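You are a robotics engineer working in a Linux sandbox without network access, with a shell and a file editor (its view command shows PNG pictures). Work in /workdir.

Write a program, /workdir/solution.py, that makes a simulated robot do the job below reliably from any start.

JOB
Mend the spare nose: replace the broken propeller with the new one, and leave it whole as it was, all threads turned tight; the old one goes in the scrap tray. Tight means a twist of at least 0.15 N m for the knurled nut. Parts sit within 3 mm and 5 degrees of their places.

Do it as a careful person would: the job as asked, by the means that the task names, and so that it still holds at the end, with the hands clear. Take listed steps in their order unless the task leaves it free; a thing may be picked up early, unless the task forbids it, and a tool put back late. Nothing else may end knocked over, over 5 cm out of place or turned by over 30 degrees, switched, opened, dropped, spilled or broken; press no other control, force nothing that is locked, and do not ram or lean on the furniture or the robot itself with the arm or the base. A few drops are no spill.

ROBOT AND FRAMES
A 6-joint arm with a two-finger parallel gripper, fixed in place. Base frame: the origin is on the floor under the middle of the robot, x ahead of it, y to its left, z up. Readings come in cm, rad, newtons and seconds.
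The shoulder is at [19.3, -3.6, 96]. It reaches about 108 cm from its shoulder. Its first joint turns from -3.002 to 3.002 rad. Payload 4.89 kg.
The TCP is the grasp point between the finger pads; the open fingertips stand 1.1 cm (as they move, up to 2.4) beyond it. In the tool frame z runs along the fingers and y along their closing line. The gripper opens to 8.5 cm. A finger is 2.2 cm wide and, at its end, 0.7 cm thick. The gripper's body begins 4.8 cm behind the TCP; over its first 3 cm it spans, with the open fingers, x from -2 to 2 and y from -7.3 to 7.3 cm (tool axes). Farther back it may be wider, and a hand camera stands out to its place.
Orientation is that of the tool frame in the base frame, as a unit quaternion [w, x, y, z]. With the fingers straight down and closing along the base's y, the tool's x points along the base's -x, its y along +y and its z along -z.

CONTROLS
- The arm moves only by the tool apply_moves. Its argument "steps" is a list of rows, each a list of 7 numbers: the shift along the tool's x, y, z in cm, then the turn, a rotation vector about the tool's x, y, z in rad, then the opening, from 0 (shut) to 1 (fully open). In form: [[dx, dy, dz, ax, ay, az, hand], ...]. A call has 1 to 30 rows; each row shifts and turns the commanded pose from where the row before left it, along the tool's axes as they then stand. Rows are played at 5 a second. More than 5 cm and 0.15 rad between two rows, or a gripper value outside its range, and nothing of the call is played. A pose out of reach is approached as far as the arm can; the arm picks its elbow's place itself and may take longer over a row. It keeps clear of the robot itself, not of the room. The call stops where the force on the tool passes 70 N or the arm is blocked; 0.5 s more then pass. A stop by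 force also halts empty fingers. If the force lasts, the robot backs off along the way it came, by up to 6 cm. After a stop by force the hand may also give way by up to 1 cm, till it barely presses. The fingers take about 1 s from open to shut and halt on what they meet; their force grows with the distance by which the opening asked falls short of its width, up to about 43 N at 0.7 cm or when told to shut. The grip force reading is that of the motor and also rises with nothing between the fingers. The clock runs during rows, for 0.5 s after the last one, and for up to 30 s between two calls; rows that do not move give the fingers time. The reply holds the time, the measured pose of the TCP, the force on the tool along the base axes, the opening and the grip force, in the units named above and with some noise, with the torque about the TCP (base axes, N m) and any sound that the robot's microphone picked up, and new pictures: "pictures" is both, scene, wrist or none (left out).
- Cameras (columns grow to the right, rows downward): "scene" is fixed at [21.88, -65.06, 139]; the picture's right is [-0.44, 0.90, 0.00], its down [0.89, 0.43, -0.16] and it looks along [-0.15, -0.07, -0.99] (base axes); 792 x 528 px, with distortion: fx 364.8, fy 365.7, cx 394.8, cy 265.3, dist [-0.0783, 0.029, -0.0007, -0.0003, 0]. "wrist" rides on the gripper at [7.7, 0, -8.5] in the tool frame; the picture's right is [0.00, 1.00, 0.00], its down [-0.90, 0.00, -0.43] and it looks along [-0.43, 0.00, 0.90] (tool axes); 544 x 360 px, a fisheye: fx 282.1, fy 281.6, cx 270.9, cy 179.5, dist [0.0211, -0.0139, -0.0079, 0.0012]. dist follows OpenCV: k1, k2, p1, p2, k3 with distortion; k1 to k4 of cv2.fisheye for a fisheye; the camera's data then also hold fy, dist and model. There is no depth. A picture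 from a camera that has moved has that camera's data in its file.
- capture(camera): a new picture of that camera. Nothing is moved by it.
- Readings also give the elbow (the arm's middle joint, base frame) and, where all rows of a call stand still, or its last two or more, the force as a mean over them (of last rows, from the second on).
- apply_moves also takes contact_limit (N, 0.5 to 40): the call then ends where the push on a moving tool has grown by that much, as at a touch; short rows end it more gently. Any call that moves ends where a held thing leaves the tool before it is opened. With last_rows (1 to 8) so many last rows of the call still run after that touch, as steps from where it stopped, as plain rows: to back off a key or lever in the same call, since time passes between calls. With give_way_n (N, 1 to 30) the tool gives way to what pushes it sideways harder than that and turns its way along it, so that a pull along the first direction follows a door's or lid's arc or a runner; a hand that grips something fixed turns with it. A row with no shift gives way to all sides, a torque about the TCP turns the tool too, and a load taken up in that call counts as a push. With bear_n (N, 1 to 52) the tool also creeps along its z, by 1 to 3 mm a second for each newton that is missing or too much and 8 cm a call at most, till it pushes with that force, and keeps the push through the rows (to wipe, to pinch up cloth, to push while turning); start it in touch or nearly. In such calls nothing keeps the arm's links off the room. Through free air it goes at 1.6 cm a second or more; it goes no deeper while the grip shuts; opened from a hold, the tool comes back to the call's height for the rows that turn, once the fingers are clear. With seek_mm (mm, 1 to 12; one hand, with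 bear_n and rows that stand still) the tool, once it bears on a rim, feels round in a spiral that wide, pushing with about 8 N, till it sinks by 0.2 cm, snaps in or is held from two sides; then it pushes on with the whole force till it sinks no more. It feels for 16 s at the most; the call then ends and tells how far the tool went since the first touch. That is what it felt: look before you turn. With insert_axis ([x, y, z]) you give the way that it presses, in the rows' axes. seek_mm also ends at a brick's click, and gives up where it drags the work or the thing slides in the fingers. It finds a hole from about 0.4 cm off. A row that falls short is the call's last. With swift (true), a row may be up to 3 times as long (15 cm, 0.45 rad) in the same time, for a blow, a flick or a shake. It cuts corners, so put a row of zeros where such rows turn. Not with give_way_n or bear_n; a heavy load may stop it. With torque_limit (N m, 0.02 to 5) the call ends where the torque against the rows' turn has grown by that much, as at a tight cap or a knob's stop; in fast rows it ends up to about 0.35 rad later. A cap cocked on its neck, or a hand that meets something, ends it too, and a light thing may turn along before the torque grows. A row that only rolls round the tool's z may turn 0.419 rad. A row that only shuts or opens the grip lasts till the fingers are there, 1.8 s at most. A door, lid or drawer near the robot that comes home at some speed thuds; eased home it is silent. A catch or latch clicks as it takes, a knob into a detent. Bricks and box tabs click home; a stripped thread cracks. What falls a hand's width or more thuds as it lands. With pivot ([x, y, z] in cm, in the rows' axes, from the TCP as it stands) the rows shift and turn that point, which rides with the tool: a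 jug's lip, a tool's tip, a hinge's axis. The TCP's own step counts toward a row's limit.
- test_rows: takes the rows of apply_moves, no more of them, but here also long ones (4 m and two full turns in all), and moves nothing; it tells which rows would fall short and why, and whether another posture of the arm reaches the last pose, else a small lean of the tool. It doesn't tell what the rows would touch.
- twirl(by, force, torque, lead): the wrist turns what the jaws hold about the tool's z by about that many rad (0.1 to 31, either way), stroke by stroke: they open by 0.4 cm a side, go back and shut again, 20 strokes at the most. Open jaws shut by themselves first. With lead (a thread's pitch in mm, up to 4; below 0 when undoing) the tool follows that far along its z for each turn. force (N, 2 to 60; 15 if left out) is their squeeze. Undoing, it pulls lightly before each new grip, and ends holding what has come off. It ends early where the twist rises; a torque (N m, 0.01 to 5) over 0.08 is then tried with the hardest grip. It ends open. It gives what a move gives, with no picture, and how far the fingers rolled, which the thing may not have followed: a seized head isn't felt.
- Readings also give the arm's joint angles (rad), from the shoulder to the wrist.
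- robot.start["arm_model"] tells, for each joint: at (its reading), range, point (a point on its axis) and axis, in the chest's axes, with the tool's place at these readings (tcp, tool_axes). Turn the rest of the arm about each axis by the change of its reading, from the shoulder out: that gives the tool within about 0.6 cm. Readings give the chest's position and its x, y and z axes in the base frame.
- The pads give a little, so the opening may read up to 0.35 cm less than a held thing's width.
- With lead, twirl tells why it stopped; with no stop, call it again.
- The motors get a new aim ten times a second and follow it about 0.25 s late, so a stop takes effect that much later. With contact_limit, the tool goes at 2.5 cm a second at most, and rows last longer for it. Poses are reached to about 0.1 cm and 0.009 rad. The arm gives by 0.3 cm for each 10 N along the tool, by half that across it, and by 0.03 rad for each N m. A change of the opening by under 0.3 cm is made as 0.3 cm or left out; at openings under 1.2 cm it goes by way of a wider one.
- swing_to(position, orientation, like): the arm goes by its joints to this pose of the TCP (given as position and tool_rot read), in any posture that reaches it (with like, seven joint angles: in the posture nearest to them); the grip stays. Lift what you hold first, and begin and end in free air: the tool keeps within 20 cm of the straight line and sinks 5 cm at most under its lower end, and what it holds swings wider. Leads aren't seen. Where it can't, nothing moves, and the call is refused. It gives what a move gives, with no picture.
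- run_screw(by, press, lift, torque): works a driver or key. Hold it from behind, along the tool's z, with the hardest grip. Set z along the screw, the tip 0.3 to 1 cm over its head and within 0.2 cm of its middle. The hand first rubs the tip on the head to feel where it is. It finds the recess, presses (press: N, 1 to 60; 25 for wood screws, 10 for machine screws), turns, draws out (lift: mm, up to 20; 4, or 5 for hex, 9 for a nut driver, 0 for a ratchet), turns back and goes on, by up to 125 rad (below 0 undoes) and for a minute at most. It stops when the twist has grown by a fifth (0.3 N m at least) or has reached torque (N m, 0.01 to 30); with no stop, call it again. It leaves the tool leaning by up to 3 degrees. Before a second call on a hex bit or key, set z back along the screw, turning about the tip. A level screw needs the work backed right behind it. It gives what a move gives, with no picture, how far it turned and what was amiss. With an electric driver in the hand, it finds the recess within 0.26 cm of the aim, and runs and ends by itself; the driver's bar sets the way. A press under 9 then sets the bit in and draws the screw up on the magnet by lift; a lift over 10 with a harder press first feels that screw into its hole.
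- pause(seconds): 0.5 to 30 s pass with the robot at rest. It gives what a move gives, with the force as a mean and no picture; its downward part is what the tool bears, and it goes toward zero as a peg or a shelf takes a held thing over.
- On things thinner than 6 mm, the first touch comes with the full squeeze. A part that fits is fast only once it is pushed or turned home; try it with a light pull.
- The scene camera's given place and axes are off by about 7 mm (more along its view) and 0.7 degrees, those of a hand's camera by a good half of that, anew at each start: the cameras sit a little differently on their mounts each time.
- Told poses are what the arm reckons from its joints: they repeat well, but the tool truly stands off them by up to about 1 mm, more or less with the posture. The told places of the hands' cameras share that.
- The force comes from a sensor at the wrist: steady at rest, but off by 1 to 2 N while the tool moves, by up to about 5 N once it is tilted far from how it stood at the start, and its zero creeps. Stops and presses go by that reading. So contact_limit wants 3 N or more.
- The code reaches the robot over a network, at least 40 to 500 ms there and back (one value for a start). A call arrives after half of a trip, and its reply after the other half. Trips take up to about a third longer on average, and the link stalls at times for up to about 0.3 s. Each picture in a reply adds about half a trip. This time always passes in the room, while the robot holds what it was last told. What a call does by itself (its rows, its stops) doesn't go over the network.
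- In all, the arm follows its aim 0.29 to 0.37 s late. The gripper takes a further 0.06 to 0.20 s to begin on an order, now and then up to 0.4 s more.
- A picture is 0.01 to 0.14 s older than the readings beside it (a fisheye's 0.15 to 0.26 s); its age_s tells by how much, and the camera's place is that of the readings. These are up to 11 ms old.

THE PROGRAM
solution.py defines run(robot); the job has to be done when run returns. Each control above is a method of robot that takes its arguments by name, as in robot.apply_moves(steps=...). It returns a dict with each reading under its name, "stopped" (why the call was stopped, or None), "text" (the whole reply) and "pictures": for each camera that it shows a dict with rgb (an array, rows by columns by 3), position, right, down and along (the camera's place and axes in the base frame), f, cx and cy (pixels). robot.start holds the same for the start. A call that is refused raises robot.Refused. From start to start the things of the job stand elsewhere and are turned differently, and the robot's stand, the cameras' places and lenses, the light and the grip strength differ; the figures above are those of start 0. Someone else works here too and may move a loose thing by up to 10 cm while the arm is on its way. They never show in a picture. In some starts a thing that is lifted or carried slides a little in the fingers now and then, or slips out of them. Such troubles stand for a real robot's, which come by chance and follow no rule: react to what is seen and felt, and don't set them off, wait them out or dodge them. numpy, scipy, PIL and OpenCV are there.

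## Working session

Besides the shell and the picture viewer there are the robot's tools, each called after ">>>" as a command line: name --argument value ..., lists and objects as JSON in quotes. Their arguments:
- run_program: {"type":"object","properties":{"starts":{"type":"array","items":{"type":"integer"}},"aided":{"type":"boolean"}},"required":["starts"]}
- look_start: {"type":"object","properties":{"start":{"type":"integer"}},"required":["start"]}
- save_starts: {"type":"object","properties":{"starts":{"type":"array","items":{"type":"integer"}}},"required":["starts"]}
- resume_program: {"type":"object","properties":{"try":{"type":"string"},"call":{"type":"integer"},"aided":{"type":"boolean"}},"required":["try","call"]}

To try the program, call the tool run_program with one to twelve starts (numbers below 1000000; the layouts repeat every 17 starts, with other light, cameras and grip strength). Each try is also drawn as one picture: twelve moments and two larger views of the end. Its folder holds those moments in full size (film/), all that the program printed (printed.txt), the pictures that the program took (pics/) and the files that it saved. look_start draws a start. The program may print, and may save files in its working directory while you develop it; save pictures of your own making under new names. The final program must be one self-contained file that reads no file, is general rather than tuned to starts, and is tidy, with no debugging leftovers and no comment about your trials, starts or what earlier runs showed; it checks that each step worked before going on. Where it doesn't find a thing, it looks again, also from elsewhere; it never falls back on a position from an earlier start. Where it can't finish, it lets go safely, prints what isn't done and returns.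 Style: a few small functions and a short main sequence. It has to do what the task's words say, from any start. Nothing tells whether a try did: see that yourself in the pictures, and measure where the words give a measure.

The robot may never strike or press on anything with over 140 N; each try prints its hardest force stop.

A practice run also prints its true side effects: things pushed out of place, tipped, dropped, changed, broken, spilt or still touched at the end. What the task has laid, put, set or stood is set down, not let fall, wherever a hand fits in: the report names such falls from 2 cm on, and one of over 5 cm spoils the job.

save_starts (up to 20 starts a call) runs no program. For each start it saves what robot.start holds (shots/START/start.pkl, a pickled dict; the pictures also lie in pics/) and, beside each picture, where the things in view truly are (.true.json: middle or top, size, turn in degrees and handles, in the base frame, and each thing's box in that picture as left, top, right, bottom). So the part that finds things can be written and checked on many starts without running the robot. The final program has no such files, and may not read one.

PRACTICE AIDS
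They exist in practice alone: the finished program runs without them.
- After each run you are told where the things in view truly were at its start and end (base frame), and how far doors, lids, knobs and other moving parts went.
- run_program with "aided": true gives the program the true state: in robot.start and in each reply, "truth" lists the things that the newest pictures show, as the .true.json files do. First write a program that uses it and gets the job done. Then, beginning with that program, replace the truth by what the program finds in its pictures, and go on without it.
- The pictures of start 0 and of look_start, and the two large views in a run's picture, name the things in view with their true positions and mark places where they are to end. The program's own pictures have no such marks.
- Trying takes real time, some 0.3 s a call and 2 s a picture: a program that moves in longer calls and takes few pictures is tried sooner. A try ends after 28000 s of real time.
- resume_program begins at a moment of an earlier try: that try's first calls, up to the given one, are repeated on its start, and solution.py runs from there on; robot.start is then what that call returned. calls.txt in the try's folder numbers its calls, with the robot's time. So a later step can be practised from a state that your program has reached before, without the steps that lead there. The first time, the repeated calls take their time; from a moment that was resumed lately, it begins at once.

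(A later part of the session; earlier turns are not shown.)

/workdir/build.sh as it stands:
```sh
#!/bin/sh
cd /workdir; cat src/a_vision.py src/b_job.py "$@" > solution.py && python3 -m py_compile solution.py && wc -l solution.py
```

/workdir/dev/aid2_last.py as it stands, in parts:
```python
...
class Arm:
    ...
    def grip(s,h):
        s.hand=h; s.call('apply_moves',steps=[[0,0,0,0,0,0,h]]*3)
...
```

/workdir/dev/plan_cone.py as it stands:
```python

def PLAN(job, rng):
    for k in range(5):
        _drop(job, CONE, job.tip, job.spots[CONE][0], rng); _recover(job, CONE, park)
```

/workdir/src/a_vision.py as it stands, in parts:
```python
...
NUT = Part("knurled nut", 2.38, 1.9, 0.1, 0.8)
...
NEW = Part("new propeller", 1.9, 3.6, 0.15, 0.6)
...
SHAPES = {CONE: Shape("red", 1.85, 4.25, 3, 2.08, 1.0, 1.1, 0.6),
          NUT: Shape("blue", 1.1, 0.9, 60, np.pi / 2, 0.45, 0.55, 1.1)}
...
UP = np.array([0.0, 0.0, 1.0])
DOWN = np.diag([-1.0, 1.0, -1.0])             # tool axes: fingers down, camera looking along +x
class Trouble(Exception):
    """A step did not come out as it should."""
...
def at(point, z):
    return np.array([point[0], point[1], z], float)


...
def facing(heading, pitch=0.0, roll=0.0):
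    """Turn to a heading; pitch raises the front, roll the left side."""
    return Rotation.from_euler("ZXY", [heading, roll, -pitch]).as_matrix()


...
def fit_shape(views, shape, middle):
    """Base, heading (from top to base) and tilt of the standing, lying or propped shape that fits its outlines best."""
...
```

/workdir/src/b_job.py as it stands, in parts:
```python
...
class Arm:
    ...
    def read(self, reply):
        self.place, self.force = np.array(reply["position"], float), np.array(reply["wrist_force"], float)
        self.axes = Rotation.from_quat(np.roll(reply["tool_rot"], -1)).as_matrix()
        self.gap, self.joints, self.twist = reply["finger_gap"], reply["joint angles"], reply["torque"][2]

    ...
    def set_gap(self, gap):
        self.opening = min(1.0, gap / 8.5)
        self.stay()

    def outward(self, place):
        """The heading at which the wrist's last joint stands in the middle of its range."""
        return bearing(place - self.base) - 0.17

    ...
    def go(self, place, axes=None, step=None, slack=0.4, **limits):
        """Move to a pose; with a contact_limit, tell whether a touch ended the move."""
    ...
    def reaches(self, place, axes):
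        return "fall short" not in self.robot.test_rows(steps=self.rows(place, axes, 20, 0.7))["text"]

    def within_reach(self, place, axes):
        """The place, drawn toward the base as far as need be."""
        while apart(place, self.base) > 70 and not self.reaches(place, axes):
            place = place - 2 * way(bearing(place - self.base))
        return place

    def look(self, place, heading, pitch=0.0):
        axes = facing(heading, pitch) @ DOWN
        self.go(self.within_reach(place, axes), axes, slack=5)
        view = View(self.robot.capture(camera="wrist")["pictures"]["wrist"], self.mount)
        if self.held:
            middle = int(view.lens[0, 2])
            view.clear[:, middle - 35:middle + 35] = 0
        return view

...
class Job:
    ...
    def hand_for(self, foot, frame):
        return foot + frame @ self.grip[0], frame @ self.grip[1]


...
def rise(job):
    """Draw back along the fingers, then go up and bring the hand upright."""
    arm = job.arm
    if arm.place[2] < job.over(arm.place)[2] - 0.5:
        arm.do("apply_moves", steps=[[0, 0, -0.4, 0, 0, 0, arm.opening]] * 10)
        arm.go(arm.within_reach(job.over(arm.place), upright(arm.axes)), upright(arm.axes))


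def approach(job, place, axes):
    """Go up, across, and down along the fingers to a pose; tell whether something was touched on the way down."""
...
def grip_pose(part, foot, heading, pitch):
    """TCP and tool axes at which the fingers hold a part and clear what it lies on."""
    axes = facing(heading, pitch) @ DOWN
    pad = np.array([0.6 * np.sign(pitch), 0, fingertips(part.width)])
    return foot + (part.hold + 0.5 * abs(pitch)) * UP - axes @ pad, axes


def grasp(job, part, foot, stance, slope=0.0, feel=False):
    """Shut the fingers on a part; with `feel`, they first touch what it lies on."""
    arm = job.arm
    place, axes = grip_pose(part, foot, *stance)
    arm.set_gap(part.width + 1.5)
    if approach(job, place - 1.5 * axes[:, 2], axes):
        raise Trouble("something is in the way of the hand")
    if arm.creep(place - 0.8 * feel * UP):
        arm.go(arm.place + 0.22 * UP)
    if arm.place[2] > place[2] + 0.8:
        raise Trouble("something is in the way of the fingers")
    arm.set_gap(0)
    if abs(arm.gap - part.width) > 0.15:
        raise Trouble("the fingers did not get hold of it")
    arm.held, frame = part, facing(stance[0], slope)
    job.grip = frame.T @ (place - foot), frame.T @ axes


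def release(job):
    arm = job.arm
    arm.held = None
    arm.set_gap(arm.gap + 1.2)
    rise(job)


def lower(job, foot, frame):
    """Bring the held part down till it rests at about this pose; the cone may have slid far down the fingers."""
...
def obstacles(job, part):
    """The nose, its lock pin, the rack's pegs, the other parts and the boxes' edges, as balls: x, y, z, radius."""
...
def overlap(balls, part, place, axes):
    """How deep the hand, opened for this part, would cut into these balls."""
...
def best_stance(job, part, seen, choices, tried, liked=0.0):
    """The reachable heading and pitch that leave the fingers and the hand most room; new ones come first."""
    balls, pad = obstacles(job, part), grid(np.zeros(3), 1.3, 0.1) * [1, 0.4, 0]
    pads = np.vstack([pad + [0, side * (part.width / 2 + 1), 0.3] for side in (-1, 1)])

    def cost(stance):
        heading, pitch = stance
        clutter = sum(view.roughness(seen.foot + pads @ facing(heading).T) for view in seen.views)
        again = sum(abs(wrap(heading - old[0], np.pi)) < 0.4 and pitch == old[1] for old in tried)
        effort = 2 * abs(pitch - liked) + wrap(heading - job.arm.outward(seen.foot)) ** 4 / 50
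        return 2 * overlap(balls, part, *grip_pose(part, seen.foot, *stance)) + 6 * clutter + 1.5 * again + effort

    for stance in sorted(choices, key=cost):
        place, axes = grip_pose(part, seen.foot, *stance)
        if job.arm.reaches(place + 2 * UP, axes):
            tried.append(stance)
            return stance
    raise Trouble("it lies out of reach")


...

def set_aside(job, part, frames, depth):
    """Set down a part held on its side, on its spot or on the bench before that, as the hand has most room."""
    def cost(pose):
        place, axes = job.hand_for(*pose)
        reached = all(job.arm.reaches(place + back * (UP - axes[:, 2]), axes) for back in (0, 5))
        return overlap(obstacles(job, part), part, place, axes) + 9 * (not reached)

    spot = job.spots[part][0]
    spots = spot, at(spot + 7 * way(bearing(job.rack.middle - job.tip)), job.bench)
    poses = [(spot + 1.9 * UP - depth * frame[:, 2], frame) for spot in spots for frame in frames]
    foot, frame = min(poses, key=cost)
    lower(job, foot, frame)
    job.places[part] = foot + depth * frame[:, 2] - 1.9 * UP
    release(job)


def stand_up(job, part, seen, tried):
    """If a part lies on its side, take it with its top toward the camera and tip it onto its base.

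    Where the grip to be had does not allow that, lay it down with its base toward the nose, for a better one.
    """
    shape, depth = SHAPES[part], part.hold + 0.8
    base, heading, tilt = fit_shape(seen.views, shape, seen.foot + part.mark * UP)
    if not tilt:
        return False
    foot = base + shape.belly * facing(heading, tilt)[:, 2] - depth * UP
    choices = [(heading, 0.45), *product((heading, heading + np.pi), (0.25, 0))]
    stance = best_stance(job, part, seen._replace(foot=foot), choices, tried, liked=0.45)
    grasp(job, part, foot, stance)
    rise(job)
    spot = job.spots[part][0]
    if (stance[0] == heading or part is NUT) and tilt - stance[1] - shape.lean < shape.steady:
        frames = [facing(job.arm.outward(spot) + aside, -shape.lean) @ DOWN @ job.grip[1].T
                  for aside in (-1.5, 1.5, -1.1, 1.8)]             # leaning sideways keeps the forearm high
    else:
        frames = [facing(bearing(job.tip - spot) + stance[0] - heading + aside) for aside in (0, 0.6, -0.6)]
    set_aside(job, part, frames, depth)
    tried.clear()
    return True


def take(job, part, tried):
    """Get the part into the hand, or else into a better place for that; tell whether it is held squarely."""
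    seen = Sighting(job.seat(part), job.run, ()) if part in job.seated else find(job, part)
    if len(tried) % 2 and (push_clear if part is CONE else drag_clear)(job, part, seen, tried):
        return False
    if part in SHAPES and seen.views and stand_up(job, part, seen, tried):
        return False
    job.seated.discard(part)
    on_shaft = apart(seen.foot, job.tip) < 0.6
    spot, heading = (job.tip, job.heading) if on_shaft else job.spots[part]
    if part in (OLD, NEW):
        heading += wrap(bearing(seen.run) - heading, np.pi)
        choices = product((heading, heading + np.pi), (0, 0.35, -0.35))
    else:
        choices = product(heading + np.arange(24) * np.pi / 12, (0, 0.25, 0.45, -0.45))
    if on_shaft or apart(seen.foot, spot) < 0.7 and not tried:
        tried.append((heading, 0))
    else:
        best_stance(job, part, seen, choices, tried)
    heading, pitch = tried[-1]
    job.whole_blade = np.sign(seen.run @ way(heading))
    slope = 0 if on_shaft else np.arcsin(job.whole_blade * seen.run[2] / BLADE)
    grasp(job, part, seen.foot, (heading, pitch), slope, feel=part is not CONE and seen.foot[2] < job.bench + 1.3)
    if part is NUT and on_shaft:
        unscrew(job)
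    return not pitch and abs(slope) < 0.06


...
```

```bash
cd /workdir; python3 - <<'E'
p='src/b_job.py'; s=open(p).read()
old=s[s.index("def set_aside("):s.index("def take(")]
new='''def stand_up(job, part, seen, tried):
    """If a part lies on its side, take it with its top toward the camera and tip it onto its base.

    Where the grip to be had does not allow that, lay it on the rack with its top toward the robot, for a better one.
    """
    def cost(pose):
        place, axes = job.hand_for(*pose)
        return overlap(obstacles(job, part), part, place, axes) + 9 * (not job.arm.can_approach(place, axes))

    shape, depth, spot = SHAPES[part], part.hold + 0.8, job.spots[part][0]
    base, heading, tilt = fit_shape(seen.views, shape, seen.foot + part.mark * UP)
    if not tilt:
        return False
    foot = base + shape.belly * facing(heading, tilt)[:, 2] - depth * UP
    choices = [(heading, 0.45), *product((heading, heading + np.pi), (0.25, 0))]
    stance = best_stance(job, part, seen._replace(foot=foot), choices, tried, liked=0.45)
    grasp(job, part, foot, stance)
    rise(job)
    if (stance[0] == heading or part is NUT) and tilt - stance[1] - shape.lean < shape.steady:
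        ways = [(place, facing(job.arm.outward(place) + aside, -shape.lean) @ DOWN @ job.grip[1].T)
                for place in (spot, job.spots[NEW][0]) for aside in (-1.5, 1.5, -1.1, 1.8)]   # the forearm stays high
    else:
        ways = [(spot, facing(job.arm.outward(spot) + stance[0] - heading + aside)) for aside in (0.5, -0.3)]
    foot, frame = min(((place + 1.9 * UP - depth * frame[:, 2], frame) for place, frame in ways), key=cost)
    lower(job, foot, frame)
    job.places[part] = at(foot, spot[2])
    release(job)
    tried.clear()
    return True


'''
s=s.replace(old,new)
s=s.replace('''    def look(self, place, heading, pitch=0.0):''','''    def can_approach(self, place, axes):
        back = self.within_reach(place + 2 * UP - 7 * axes[:, 2], axes)
        return self.reaches(place + 2 * UP, axes) and self.reaches(back, axes)

    def look(self, place, heading, pitch=0.0):''')
s=s.replace('''        place, axes = grip_pose(part, seen.foot, *stance)
        if job.arm.reaches(place + 2 * UP, axes):
''','''        if job.arm.can_approach(*grip_pose(part, seen.foot, *stance)):
''')
s=s.replace('''    arm.set_gap(0)
    if approach(job, place - 4.5 * along, axes):
        raise Trouble("the fingers cannot get behind it")
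    arm.go(place + along, step=0.2, contact_limit=4)
    job.places[part] = seen.foot + 4 * along
    rise(job)
    tried.clear()
    return True
''','''    if not arm.can_approach(place - 4.5 * along, axes):
        return False
    tried.clear()
    arm.set_gap(0)
    if approach(job, place - 4.5 * along, axes):
        raise Trouble("the fingers cannot get behind it")
    arm.go(place + along, step=0.2, contact_limit=7)
    job.places[part] = seen.foot + 4 * along
    rise(job)
    return True
''')
open(p,'w').write(s)
E
./build.sh dev/hook.py dev/drops.py dev/plan_cone.py; grep -n "something is in the way of the fingers" -B12 runs/058_start315/log.txt | cut -c1-170 | tail -14; grep -n "slipped" -B9 runs/058_start315/log.txt | cut -c1-170 | head -42
```

```text
1090 solution.py
481-    truth [12.0, -89.1, 75.7] [72.6, 78.7] -113.0 119
482-FIT_SHAPE ['red' '1.85' '4.25' '3' '2.08' '1.0' '1.1' '0.6'] [ 12.26 -89.36  76.49] 
483- -> fit_shape (array([ 13.19, -89.88,  77.43]), np.float64(-0.48501347244491944), 2.3600000000000003)
484-BEST_STANCE spinner cone {'liked': 0.45}
485- -> best_stance (np.float64(-0.48501347244491944), 0.45)
486-GRASP spinner cone [ 12.57 -89.55  75.32] [-0.49  0.45] 
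487-  #517 apply 794.5 [12.42, -89.61, 92.94] [-0.2, 0.6, -0.6] 0.04 5.44 q7 -0.4 
488-  #519 apply 796.6 [9.35, -87.82, 93.06] [0.2, 0.4, -0.1] 0.02 5.44 q7 -1.2 
489-  #521 apply 800.8 [9.26, -87.73, 85.16] [-1.2, 1.3, 0.3] 0.04 5.44 q7 -1.3 {'contact_limit': 10}
490-  #522 apply 804.0 [11.62, -89.03, 79.97] [-2.9, 3.0, 3.3] 0.06 5.44 q7 -1.3 {'contact_limit': 5}
491-  #523 apply 805.3 [11.62, -89.02, 79.98] [-1.2, 1.8, 1.2] 0.02 5.44 q7 -1.3 {'contact_limit': 4}
492-  #524 apply 806.4 [11.6, -89.02, 80.18] [-0.4, 1.6, 0.9] -0.02 5.44 q7 -1.3 
493:PRINT spinner cone: something is in the way of the fingers
99- -> best_stance (np.float64(5.782993852219583), 0.45)
100-GRASP spinner cone [  5.31 -79.89  75.57] [5.78 0.45] 
101-  #114 apply 153.7 [5.69, -79.64, 93.02] [0.2, 0.5, -0.9] 0.0 5.44 q7 1.6 
102-  #116 apply 158.9 [2.06, -78.15, 93.03] [0.1, 0.3, -0.4] 0.0 5.44 q7 -1.3 
103-  #118 apply 163.0 [2.02, -78.04, 85.5] [-1.2, 1.0, 0.0] 0.02 5.44 q7 -1.4 {'contact_limit': 10}
104-  #119 apply 166.5 [4.44, -79.37, 79.9] [-0.8, 1.4, 0.7] -0.02 5.44 q7 -1.4 {'contact_limit': 5}
105-  #120 apply 169.2 [4.91, -79.64, 78.71] [-0.6, 0.8, 0.6] 0.03 5.44 q7 -1.4 {'contact_limit': 4}
106-  #121 apply 171.0 [4.92, -79.65, 78.72] [-0.6, 0.9, 0.5] 0.0 3.96 q7 -1.4 
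107-  #122 apply 173.8 [3.41, -78.82, 82.29] [-0.4, 1.0, 0.1] -0.02 0.56 q7 -1.4  stopped in row 10: the held thing left the tool; the commanded pose is now the measured 
108:PRINT spinner cone: it slipped out of the fingers
--
129-  #139 apply 196.0 [-4.41, -72.67, 93.01] [-0.4, 0.5, 0.0] 0.01 5.4 q7 -1.5 
130-  #141 apply 200.2 [-4.37, -72.61, 85.11] [0.3, 0.9, 0.3] 0.01 5.4 q7 -1.6 {'contact_limit': 10}
131-  #142 apply 203.6 [-3.01, -73.25, 79.32] [-0.2, 0.8, 0.5] 0.01 5.4 q7 -1.6 {'contact_limit': 5}
132-  #143 apply 206.7 [-2.75, -73.41, 77.8] [-1.0, 1.0, 0.5] 0.01 5.4 q7 -1.6 {'contact_limit': 4}
133-  #144 apply 208.6 [-2.65, -73.4, 77.83] [-0.8, 0.5, 0.6] 0.01 3.88 q7 -1.6 
134-  #145 apply 211.3 [-3.58, -73.09, 81.66] [-1.0, 1.0, -0.6] 0.0 3.88 q7 -1.6 
135-  #147 apply 213.4 [-3.63, -73.03, 93.12] [0.7, 0.2, -0.1] 0.01 3.88 q7 -1.5 
136-LOWER [  5.71 -79.65  75.32] 
137-  #161 apply 219.4 [7.14, -80.11, 92.94] [0.3, 0.2, -0.2] 0.01 2.68 q7 1.8  heard: thud stopped in row 24: the held thing left the tool; the commanded pose is now the
138:PRINT spinner cone: it slipped out of the fingers
--
263-  #274 apply 416.7 [20.52, -74.19, 92.97] [-0.4, 0.9, 0.1] 0.03 5.44 q7 1.2 
264-  #276 apply 420.8 [20.47, -74.22, 85.0] [-0.7, 0.7, 0.9] 0.03 5.44 q7 1.2 {'contact_limit': 10}
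265-  #277 apply 424.1 [20.48, -74.15, 79.12] [-0.2, 0.6, 0.7] 0.03 5.44 q7 1.2 {'contact_limit': 5}
266-  #278 apply 427.2 [20.48, -74.16, 77.59] [-0.7, 0.6, 1.0] 0.03 5.44 q7 1.2 {'contact_limit': 4}
267-  #279 apply 429.0 [20.48, -74.16, 77.6] [-0.6, 0.4, 0.8] 0.02 3.96 q7 1.2 
268-  #280 apply 431.7 [20.47, -74.16, 81.55] [0.2, 1.0, -0.1] 0.0 4.0 q7 1.2 
269-  #282 apply 433.8 [20.44, -74.1, 93.03] [0.4, 0.6, -0.2] 0.02 3.96 q7 1.2 
270-LOWER [  5.71 -79.65  75.32] 
271-  #296 apply 436.7 [9.83, -78.47, 93.01] [0.2, 0.7, -0.1] 0.02 2.88 q7 1.6  heard: thud stopped in row 7: the held thing left the tool; the commanded pose is now the 
272:PRINT spinner cone: it slipped out of the fingers
```

>>> run_program --starts '[315,319,323,324,325,326]' --aided true

```text
start 315: the program ran to its end; ended at 1122 s after 950 calls; force stops 0; side effects: none; picture: runs/059_start315/film.png
truly, at the start (base frame, cm): new propeller middle [27.5, -71.3, 76.5], turned -45.0 degrees; spinner cone middle [20.4, -85.5, 86.8], turned -135.0 degrees; broken propeller middle [19.5, -86.4, 83.9], turned -135.0 degrees; scrap tray top [1.2, -92.2, 74.4], turned -120.0 degrees
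truly, at the end (base frame, cm): new propeller middle [27.5, -71.3, 76.5], turned -45.0 degrees; thick washer middle [20.4, -85.5, 84.7], turned -96.0 degrees; knurled nut middle [20.4, -85.5, 85.6], turned -135.0 degrees; spinner cone middle [13.2, -89.8, 75.7], turned -107.0 degrees; broken propeller middle [20.6, -86.8, 83.9], turned -86.0 degrees; scrap tray top [1.2, -92.2, 74.4], turned -120.0 degrees; red tape gun middle [37.2, -62.1, 76.9], turned -43.0 degrees; scrap tray middle [1.2, -92.2, 75.3], turned -120.0 degrees
truly, parts that move: brown carton right wall turns from 90 (shut) to 0 (open) degrees: 2 at the start, 2 to 2 on the way, 2 at the end; brown carton right top flap turns from 90 (shut) to 0 (open) degrees: -0 at the start, -0 to -0 on the way, -0 at the end; brown carton right bottom flap turns from 90 (shut) to 0 (open) degrees: -0 at the start, -0 to -0 on the way, -0 at the end; brown carton back wall turns from 90 (shut) to 0 (open) degrees: 178 at the start, 178 to 178 on the way, 178 at the end; brown carton back top flap turns from 90 (shut) to 0 (open) degrees: 0 at the start, 0 to 0 on the way, 0 at the end; brown carton back bottom flap turns from 90 (shut) to 0 (open) degrees: 0 at the start, 0 to 0 on the way, 0 at the end
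[57] DROPPED spinner cone u -9.5 v 1.7 z [72.2, 79.2] tilt 119 yaw 148.0
[189]    recovered in 132 u -14.1 v -5.4 z [74.8, 79.3] tilt 0 yaw -118.0
[214] DROPPED spinner cone u -8.8 v -4.2 z [74.0, 78.5] tilt 0 yaw -132.0
[247]    recovered in 33 u -14.5 v -6.3 z [74.8, 79.3] tilt 0 yaw 139.0
[272] DROPPED spinner cone u -9.9 v -4.6 z [74.0, 78.5] tilt 0 yaw 139.0
[305]    recovered in 33 u -14.5 v -6.0 z [74.8, 79.3] tilt 0 yaw 139.0
[330] DROPPED spinner cone u -19.0 v -7.3 z [72.2, 79.2] tilt 119 yaw 101.0
[430]    recovered in 100 u -14.5 v -6.1 z [74.8, 79.3] tilt 0 yaw 17.0
[455] DROPPED spinner cone u -2.0 v -8.1 z [72.5, 78.9] tilt 118 yaw -107.0
[487] spinner cone: something is in the way of the hand
[526] spinner cone: something is in the way of the hand
[551] spinner cone: something is in the way of the hand
[585] spinner cone: something is in the way of the hand
[613] spinner cone: something is in the way of the hand
[641] spinner cone: something is in the way of the hand
[669] spinner cone: something is in the way of the hand
[704] spinner cone: something is in the way of the hand
[725] spinner cone: something is in the way of the hand
[760] spinner cone: something is in the way of the hand
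[790] spinner cone: something is in the way of the fingers
[818] spinner cone: something is in the way of the hand
[848] spinner cone: something is in the way of the fingers
[883] spinner cone: something is in the way of the hand
[904] spinner cone: something is in the way of the hand
[941] spinner cone: something is in the way of the fingers
[946] FAILED gave up on the spinner cone

start 319: the program ran to its end; ended at 948 s after 484 calls; force stops 0; side effects: none; picture: runs/059_start319/film.png
truly, at the start (base frame, cm): new propeller middle [24.0, -60.7, 76.5], turned -45.0 degrees; spinner cone middle [16.9, -74.9, 86.8], turned -135.0 degrees; broken propeller middle [15.9, -75.8, 83.9], turned -135.0 degrees; scrap tray top [-2.5, -84.4, 74.4], turned -139.0 degrees
truly, at the end (base frame, cm): new propeller middle [24.0, -60.7, 76.5], turned -45.0 degrees; knurled nut middle [16.9, -74.9, 85.6], turned -135.0 degrees; spinner cone middle [1.9, -67.9, 76.5], turned 18.0 degrees; broken propeller middle [15.9, -75.8, 83.9], turned -135.0 degrees; red tape gun middle [33.7, -51.5, 76.9], turned -43.0 degrees; scrap tray middle [-2.5, -84.4, 75.3], turned -139.0 degrees
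truly, parts that move: brown carton right wall turns from 90 (shut) to 0 (open) degrees: 2 at the start, 2 to 2 on the way, 2 at the end; brown carton right top flap turns from 90 (shut) to 0 (open) degrees: -0 at the start, -0 to -0 on the way, -0 at the end; brown carton right bottom flap turns from 90 (shut) to 0 (open) degrees: -0 at the start, -0 to -0 on the way, -0 at the end; brown carton back wall turns from 90 (shut) to 0 (open) degrees: 178 at the start, 178 to 178 on the way, 178 at the end; brown carton back top flap turns from 90 (shut) to 0 (open) degrees: 0 at the start, 0 to 0 on the way, 0 at the end; brown carton back bottom flap turns from 90 (shut) to 0 (open) degrees: 0 at the start, 0 to 0 on the way, 0 at the end
[48] DROPPED spinner cone u -10.4 v 1.5 z [72.1, 79.3] tilt 121 yaw 167.0
[233] spinner cone: it slipped out of the fingers
[481] FAILED gave up on the spinner cone

start 323: the program ran to its end; ended at 1260 s after 1014 calls; force stops 0; side effects: none; picture: runs/059_start323/film.png
truly, at the start (base frame, cm): new propeller middle [27.5, -64.3, 76.5], turned -45.0 degrees; spinner cone middle [20.4, -78.4, 86.8], turned -135.0 degrees; broken propeller middle [19.5, -79.4, 83.9], turned -135.0 degrees; scrap tray top [0.9, -84.6, 74.4], turned -109.0 degrees; red tape gun middle [37.2, -55.1, 76.9], turned -43.0 degrees; brown carton right wall middle [48.7, -39.6, 74.4], turned to 2.0 degrees (shut 90.0, open 0.0); brown carton back wall middle [50.7, -37.6, 75.0], turned to 178.0 degrees (shut 90.0, open 0.0); brown carton back bottom flap middle [45.1, -32.0, 75.0], turned to 0.0 degrees (shut 90.0, open 0.0); brown carton right top flap middle [54.0, -44.9, 74.4], turned to -0.0 degrees (shut 90.0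, open 0.0); brown carton back top flap middle [56.3, -43.2, 75.0], turned to 0.0 degrees (shut 90.0, open 0.0)
truly, at the end (base frame, cm): new propeller middle [27.5, -64.3, 76.5], turned -45.0 degrees; knurled nut middle [20.4, -78.4, 85.6], turned -135.0 degrees; spinner cone middle [6.7, -71.8, 76.5], turned -22.0 degrees; broken propeller middle [19.5, -79.4, 83.9], turned -135.0 degrees; scrap tray top [0.9, -84.6, 74.4], turned -109.0 degrees; red tape gun middle [37.2, -55.1, 76.9], turned -43.0 degrees; scrap tray middle [0.9, -84.6, 75.3], turned -109.0 degrees
truly, parts that move: brown carton right wall turns from 90 (shut) to 0 (open) degrees: 2 at the start, 2 to 2 on the way, 2 at the end; brown carton back wall turns from 90 (shut) to 0 (open) degrees: 178 at the start, 178 to 178 on the way, 178 at the end; brown carton back bottom flap turns from 90 (shut) to 0 (open) degrees: 0 at the start, 0 to 0 on the way, 0 at the end; brown carton right top flap turns from 90 (shut) to 0 (open) degrees: -0 at the start, -0 to -0 on the way, -0 at the end; brown carton back top flap turns from 90 (shut) to 0 (open) degrees: 0 at the start, 0 to 0 on the way, 0 at the end; brown carton right bottom flap turns from 90 (shut) to 0 (open) degrees: -0 at the start, -0 to -0 on the way, -0 at the end
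[52] DROPPED spinner cone u -14.2 v -7.8 z [74.8, 79.4] tilt 0 yaw -123.0
[88]    recovered in 36 u -14.5 v -6.1 z [74.8, 79.3] tilt 0 yaw -78.0
[113] DROPPED spinner cone u -10.1 v -1.8 z [72.1, 79.2] tilt 119 yaw 129.0
[164] spinner cone: the arm did not get there
[220] spinner cone: the arm did not get there
[277] spinner cone: the arm did not get there
[334] spinner cone: the arm did not get there
[420] spinner cone: the arm did not get there
[479] spinner cone: the arm did not get there
[536] spinner cone: the arm did not get there
[593] spinner cone: the arm did not get there
[652] spinner cone: the arm did not get there
[711] spinner cone: the arm did not get there
[768] spinner cone: the arm did not get there
[825] spinner cone: the arm did not get there
[882] spinner cone: the arm did not get there
[941] spinner cone: the arm did not get there
[998] spinner cone: the arm did not get there
[998] FAILED gave up on the spinner cone

start 324: the program ran to its end; ended at 1552 s after 819 calls; force stops 0; side effects: none; picture: runs/059_start324/film.png
truly, at the start (base frame, cm): new propeller middle [31.0, -53.7, 76.5], turned -45.0 degrees; spinner cone middle [24.0, -67.8, 86.8], turned -135.0 degrees; broken propeller middle [23.0, -68.8, 83.9], turned -135.0 degrees; scrap tray top [9.8, -77.5, 74.4], turned -114.0 degrees
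truly, at the end (base frame, cm): new propeller middle [31.0, -53.7, 76.5], turned -45.0 degrees; knurled nut middle [24.0, -67.8, 85.6], turned -135.0 degrees; spinner cone middle [16.8, -73.4, 75.7], turned -103.0 degrees; broken propeller middle [22.8, -68.4, 83.9], turned -153.0 degrees; scrap tray top [10.0, -77.6, 74.4], turned -109.0 degrees; red tape gun middle [40.8, -44.4, 76.9], turned -43.0 degrees; scrap tray middle [10.0, -77.6, 75.3], turned -109.0 degrees; propeller leaflet middle [43.2, -86.0, 87.3], turned -136.0 degrees
truly, parts that move: brown carton right wall turns from 90 (shut) to 0 (open) degrees: 2 at the start, 2 to 2 on the way, 2 at the end; brown carton right top flap turns from 90 (shut) to 0 (open) degrees: -0 at the start, -0 to -0 on the way, -0 at the end; brown carton right bottom flap turns from 90 (shut) to 0 (open) degrees: -0 at the start, -0 to -0 on the way, -0 at the end; brown carton back wall turns from 90 (shut) to 0 (open) degrees: 178 at the start, 178 to 178 on the way, 178 at the end; brown carton back top flap turns from 90 (shut) to 0 (open) degrees: 0 at the start, 0 to 0 on the way, 0 at the end; brown carton back bottom flap turns from 90 (shut) to 0 (open) degrees: 0 at the start, 0 to 0 on the way, 0 at the end
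[54] DROPPED spinner cone u -14.8 v -1.8 z [73.0, 80.0] tilt 119 yaw -123.0
[97] spinner cone: the arm did not get there
[184]    recovered in 130 u -14.5 v -6.2 z [74.8, 79.3] tilt 0 yaw 171.0
[203] DROPPED spinner cone u -10.4 v -3.6 z [72.2, 79.2] tilt 119 yaw -58.0
[265]    recovered in 62 u -14.6 v -6.1 z [74.8, 79.3] tilt 0 yaw 36.0
[283] DROPPED spinner cone u -8.5 v -3.6 z [72.1, 79.3] tilt 121 yaw -1.0
[294] spinner cone: something is in the way of the hand
[369]    recovered in 86 u -14.5 v -6.1 z [74.8, 79.3] tilt 0 yaw 142.0
[387] DROPPED spinner cone u -22.0 v -3.4 z [72.5, 78.9] tilt 119 yaw -115.0
[478]    recovered in 91 u -14.4 v -6.3 z [74.8, 79.3] tilt 0 yaw 108.0
[496] DROPPED spinner cone u -1.1 v -9.2 z [72.6, 78.7] tilt 119 yaw -104.0
[525] spinner cone: the fingers did not get hold of it
[550] spinner cone: the fingers cannot get behind it
[568] spinner cone: something is in the way of the hand
[587] spinner cone: the fingers cannot get behind it
[605] spinner cone: something is in the way of the hand
[624] spinner cone: the fingers cannot get behind it
[642] spinner cone: something is in the way of the hand
[661] spinner cone: the fingers cannot get behind it
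[679] spinner cone: something is in the way of the hand
[698] spinner cone: the fingers cannot get behind it
[716] spinner cone: something is in the way of the hand
[735] spinner cone: the fingers cannot get behind it
[755] spinner cone: something is in the way of the hand
[774] spinner cone: the fingers cannot get behind it
[793] spinner cone: something is in the way of the hand
[812] spinner cone: the fingers cannot get behind it
[816] FAILED gave up on the spinner cone

start 325: the program ran to its end; ended at 204 s after 95 calls; force stops 0; side effects: prop spinner on the floor; picture: runs/059_start325/film.png
truly, at the start (base frame, cm): new propeller middle [59.9, -31.0, 76.5], turned 0.0 degrees; spinner cone middle [64.9, -46.0, 86.8], turned -90.0 degrees; broken propeller middle [64.9, -47.3, 83.9], turned -90.0 degrees; scrap tray top [62.9, -69.5, 74.4], turned -90.0 degrees; red tape gun middle [60.3, -17.6, 76.9], turned 2.0 degrees
truly, at the end (base frame, cm): new propeller middle [59.9, -31.0, 76.5], turned 0.0 degrees; knurled nut middle [64.9, -46.0, 85.6], turned -90.0 degrees; spinner cone middle [13.8, -58.1, 2.3], turned 157.0 degrees; broken propeller middle [64.9, -47.3, 83.9], turned -90.0 degrees; scrap tray top [62.9, -69.5, 74.4], turned -90.0 degrees; red tape gun middle [60.3, -17.6, 76.9], turned 2.0 degrees; propeller leaflet middle [89.2, -51.0, 87.3], turned -95.0 degrees
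truly, parts that move: brown carton right top flap turns from 90 (shut) to 0 (open) degrees: -0 at the start, -0 to -0 on the way, -0 at the end; brown carton right wall turns from 90 (shut) to 0 (open) degrees: 2 at the start, 2 to 2 on the way, 2 at the end; brown carton right bottom flap turns from 90 (shut) to 0 (open) degrees: -0 at the start, -0 to -0 on the way, -0 at the end; brown carton back wall turns from 90 (shut) to 0 (open) degrees: 178 at the start, 178 to 178 on the way, 178 at the end; brown carton back top flap turns from 90 (shut) to 0 (open) degrees: 0 at the start, 0 to 0 on the way, 0 at the end; brown carton back bottom flap turns from 90 (shut) to 0 (open) degrees: 0 at the start, 0 to 0 on the way, 0 at the end; brown carton front bottom flap turns from 90 (shut) to 0 (open) degrees: 0 at the start, 0 to 0 on the way, 0 at the end; brown carton left bottom flap turns from 90 (shut) to 0 (open) degrees: 0 at the start, 0 to 0 on the way, 0 at the end
[57] DROPPED spinner cone u -51.0 v -12.2 z [0.0, 4.5] tilt 0 yaw 157.0
[92] FAILED the spinner cone is nowhere to be seen

start 326: the program ran to its end; ended at 1221 s after 848 calls; force stops 0; side effects: none; picture: runs/059_start326/film.png
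truly, at the start (base frame, cm): new propeller middle [27.5, -71.4, 76.5], turned -45.0 degrees; spinner cone middle [20.4, -85.5, 86.8], turned -135.0 degrees; broken propeller middle [19.5, -86.4, 83.9], turned -135.0 degrees; scrap tray top [-1.1, -94.4, 74.4], turned -124.0 degrees; scrap tray middle [-1.1, -94.4, 75.3], turned -124.0 degrees
truly, at the end (base frame, cm): new propeller middle [27.5, -71.4, 76.5], turned -45.0 degrees; knurled nut middle [20.4, -85.5, 85.6], turned -135.0 degrees; spinner cone middle [6.9, -78.8, 77.1], turned -52.0 degrees; broken propeller middle [19.5, -86.4, 83.9], turned -135.0 degrees; scrap tray top [-1.1, -94.4, 74.4], turned -124.0 degrees; red tape gun middle [37.2, -62.1, 76.9], turned -43.0 degrees; propeller leaflet middle [36.0, -103.8, 87.3], turned -133.0 degrees
truly, parts that move: brown carton right wall turns from 90 (shut) to 0 (open) degrees: 2 at the start, 2 to 2 on the way, 2 at the end; brown carton right top flap turns from 90 (shut) to 0 (open) degrees: -0 at the start, -0 to -0 on the way, -0 at the end; brown carton right bottom flap turns from 90 (shut) to 0 (open) degrees: -0 at the start, -0 to -0 on the way, -0 at the end; brown carton back wall turns from 90 (shut) to 0 (open) degrees: 178 at the start, 178 to 178 on the way, 178 at the end; brown carton back top flap turns from 90 (shut) to 0 (open) degrees: 0 at the start, 0 to 0 on the way, 0 at the end; brown carton back bottom flap turns from 90 (shut) to 0 (open) degrees: 0 at the start, 0 to 0 on the way, 0 at the end
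[57] DROPPED spinner cone u -10.3 v -0.5 z [72.4, 79.0] tilt 122 yaw 132.0
[77] spinner cone: something is in the way of the fingers
[226]    recovered in 169 u -14.5 v -6.3 z [74.8, 79.3] tilt 0 yaw 145.0
[251] DROPPED spinner cone u -19.5 v -5.0 z [72.2, 79.2] tilt 119 yaw -115.0
[340] spinner cone: the fingers did not get hold of it
[377]    recovered in 126 u -14.0 v -5.6 z [74.8, 79.3] tilt 0 yaw -26.0
[405] DROPPED spinner cone u -9.5 v 0.5 z [72.1, 79.3] tilt 119 yaw 114.0
[462] spinner cone: the arm did not get there
[567]    recovered in 162 u -14.3 v -6.1 z [74.8, 79.3] tilt 0 yaw -119.0
[592] DROPPED spinner cone u -15.6 v -6.1 z [73.3, 79.7] tilt 119 yaw -73.0
[687]    recovered in 95 u -14.4 v -6.5 z [74.8, 79.3] tilt 0 yaw -21.0
[712] DROPPED spinner cone u -21.9 v -1.1 z [72.7, 78.7] tilt 119 yaw -179.0
[844]    recovered in 132 u -14.3 v -5.1 z [74.8, 79.3] tilt 0 yaw -52.0
```

```bash
cd /workdir; grep -n "^ -> fit_shape\|^ -> best_stance\|^LOWER\|^PRINT" runs/059_start319/log.txt | sed -n 1,22p | cut -c1-140 | sed 's/np.float64//g'; echo; grep -n -m2 -B22 "PRINT spinner cone: the arm did not" runs/059_start323/log.txt | tail -n 23 | cut -c1-250
```

```text
52:PRINT DROPPED spinner cone u -10.4 v 1.5 z [72.1, 79.3] tilt 121 yaw 167.0
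63: -> fit_shape (array([ 11.93, -65.15,  76.8 ]), (0.7906512474783939), 2.08)
65: -> best_stance ((3.932243901068187), 0.25)
75:LOWER [  2.27 -69.09  75.16] 
92: -> fit_shape (array([  2.79, -69.95,  77.55]), (5.09253109583447), 2.08)
95: -> best_stance ((5.09253109583447), 0.25)
105:LOWER [  2.27 -69.09  75.16] 
121: -> fit_shape (array([  2.36, -69.79,  77.56]), (5.006829898125223), 2.08)
124: -> best_stance ((5.006829898125223), 0.25)
134:LOWER [  2.27 -69.09  75.16] 
150: -> fit_shape (array([  2.89, -70.4 ,  77.53]), (5.080744545364924), 2.08)
153: -> best_stance ((5.080744545364924), 0.25)
163:LOWER [  2.27 -69.09  75.16] 
179: -> fit_shape (array([  2.21, -69.99,  77.63]), (4.936813952653298), 2.08)
182: -> best_stance ((4.936813952653298), 0.25)
192:LOWER [  2.27 -69.09  75.16] 
208: -> fit_shape (array([  4.52, -70.73,  77.42]), (5.299931460018996), 2.08)
211: -> best_stance ((5.299931460018996), 0.25)
221:LOWER [  2.27 -69.09  75.16] 
237: -> fit_shape (array([  2.45, -70.03,  77.6 ]), (5.0086207551629105), 2.08)
240: -> best_stance ((5.0086207551629105), 0.25)
250:PRINT spinner cone: it slipped out of the fingers

159- -> sight [  6.34 -72.07  75.27] [0. 0. 0.]
160-    truth [6.8, -71.6, 76.5] [72.9, 80.0] -23.0 119
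161-FIT_SHAPE ['red' '1.85' '4.25' '3' '2.08' '1.0' '1.1' '0.6'] [  6.34 -72.07  76.67] 
162- -> fit_shape (array([  5.4 , -72.98,  77.51]), np.float64(3.9134661689315497), 2.08)
163-BEST_STANCE spinner cone {'liked': 0.45}
164- -> best_stance (np.float64(3.9134661689315497), 0.45)
165-GRASP spinner cone [  6.03 -72.37  75.62] [3.91 0.45] 
166-  #186 apply 275.6 [5.87, -72.53, 92.71] [0.0, 1.1, -0.5] 0.0 5.47 q7 1.6 
167-  #187 apply 278.1 [8.66, -69.73, 92.88] [-0.5, 1.0, 0.1] -0.01 5.47 q7 0.6 
168-  #188 apply 282.1 [8.58, -69.76, 85.52] [-0.7, 1.5, 1.5] 0.08 5.47 q7 0.7 {'contact_limit': 10}
169-  #189 apply 285.5 [6.86, -71.55, 80.0] [-0.6, 1.4, 2.3] 0.07 5.47 q7 0.7 {'contact_limit': 5}
170-  #190 apply 288.5 [6.34, -72.05, 78.8] [-0.5, 1.1, 1.1] 0.05 5.47 q7 0.7 {'contact_limit': 4}
171-  #191 apply 290.5 [6.35, -72.05, 78.81] [-0.3, 0.9, 1.5] 0.05 3.92 q7 0.7 
172-  #192 apply 293.3 [7.62, -70.84, 82.38] [-0.5, 1.1, 1.3] 0.03 3.92 q7 0.7 
173-  #194 apply 295.7 [7.56, -70.81, 92.9] [0.1, 0.8, -0.4] -0.01 3.92 q7 0.6 
174-  test would fall short: row 2, 3 (row 2: the arm would meet the robot's body; short by 0.4 cm and 0.035 rad; another
175-LOWER [  7.26 -72.65  76.5 ] 
176-  #216 apply 301.4 [-1.11, -71.81, 92.8] [-1.0, 0.9, 0.3] 0.0 3.92 q7 1.4 
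177-  test would fall short: row 1, 2 (row 1: the arm would meet the robot's body; short by 0.5 cm and 0.052 rad; another
178-  test would fall short: row 1, 2 (row 1: the arm would meet the robot's body; short by 1.2 cm and 0.14 rad; another 
179-  #219 apply 304.1 [-0.97, -70.41, 89.59] [-0.2, 0.7, -1.7] 0.01 3.92 q7 1.2 {'contact_limit': 10} out of reach, approached as far as the arm can: row 8 (row 8: the arm would meet the robot's body; short by 0.4 cm and 0.052 rad)
180-  #220 apply 305.1 [-0.96, -70.42, 89.61] [-0.2, 0.6, -1.7] 0.02 3.92 q7 1.2 {'contact_limit': 10} out of reach, approached as far as the arm can: row 1 (row 1: the arm would meet the robot's body; short by 0.5 cm and 0.052 rad)
181:PRINT spinner cone: the arm did not get there
```

```bash
cd /workdir; python3 - <<'E'
p='src/b_job.py'; s=open(p).read()
old=s[s.index("def stand_up("):s.index("def take(")]
new='''def set_down(job, part, poses):
    """Lay the held part down at the first of these poses that works, beginning where the hand has most room."""
    def cost(pose):
        place, axes = job.hand_for(*pose)
        return overlap(obstacles(job, part), part, place, axes) + 9 * (not job.arm.can_approach(place, axes))

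    for foot, frame in sorted(poses, key=cost):
        job.places[part] = foot
        try:
            lower(job, foot, frame)
            return release(job)
        except Trouble:
            if not job.arm.held:
                raise
    raise Trouble("there is no room to set it down")


def stand_up(job, part, seen, tried):
    """If a part lies on its side, take it with its top toward the camera and tip it onto its base.

    Where the grip to be had does not allow that, lay it along the rack, for a better one.
    """
    shape, depth, spot = SHAPES[part], part.hold + 0.8, job.spots[part][0]
    base, heading, tilt = fit_shape(seen.views, shape, seen.foot + part.mark * UP)
    if not tilt:
        return False
    foot = base + shape.belly * facing(heading, tilt)[:, 2] - depth * UP
    choices = [(heading, 0.45), *product((heading, heading + np.pi), (0.25, 0))]
    stance = best_stance(job, part, seen._replace(foot=foot), choices, tried, liked=0.45)
    grasp(job, part, foot, stance)
    rise(job)
    if (stance[0] == heading or part is NUT) and tilt - stance[1] - shape.lean < shape.steady:
        ways = [(place, facing(job.arm.outward(place) + aside, -shape.lean) @ DOWN @ job.grip[1].T)
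                for place in (spot, job.spots[NEW][0]) for aside in (-1.5, 1.5, -1.1, 1.8)]   # the forearm stays high
    else:
        ways = [(spot, facing(job.rack.heading + stance[0] - heading + aside)) for aside in (np.pi, -2.8, 2.8)]
    set_down(job, part, [(place + 1.9 * UP - depth * frame[:, 2], frame) for place, frame in ways])
    tried.clear()
    return True


'''
s=s.replace(old,new)
open(p,'w').write(s)
E
./build.sh dev/hook.py dev/drops.py dev/plan_cone.py
```

```text
1100 solution.py
```

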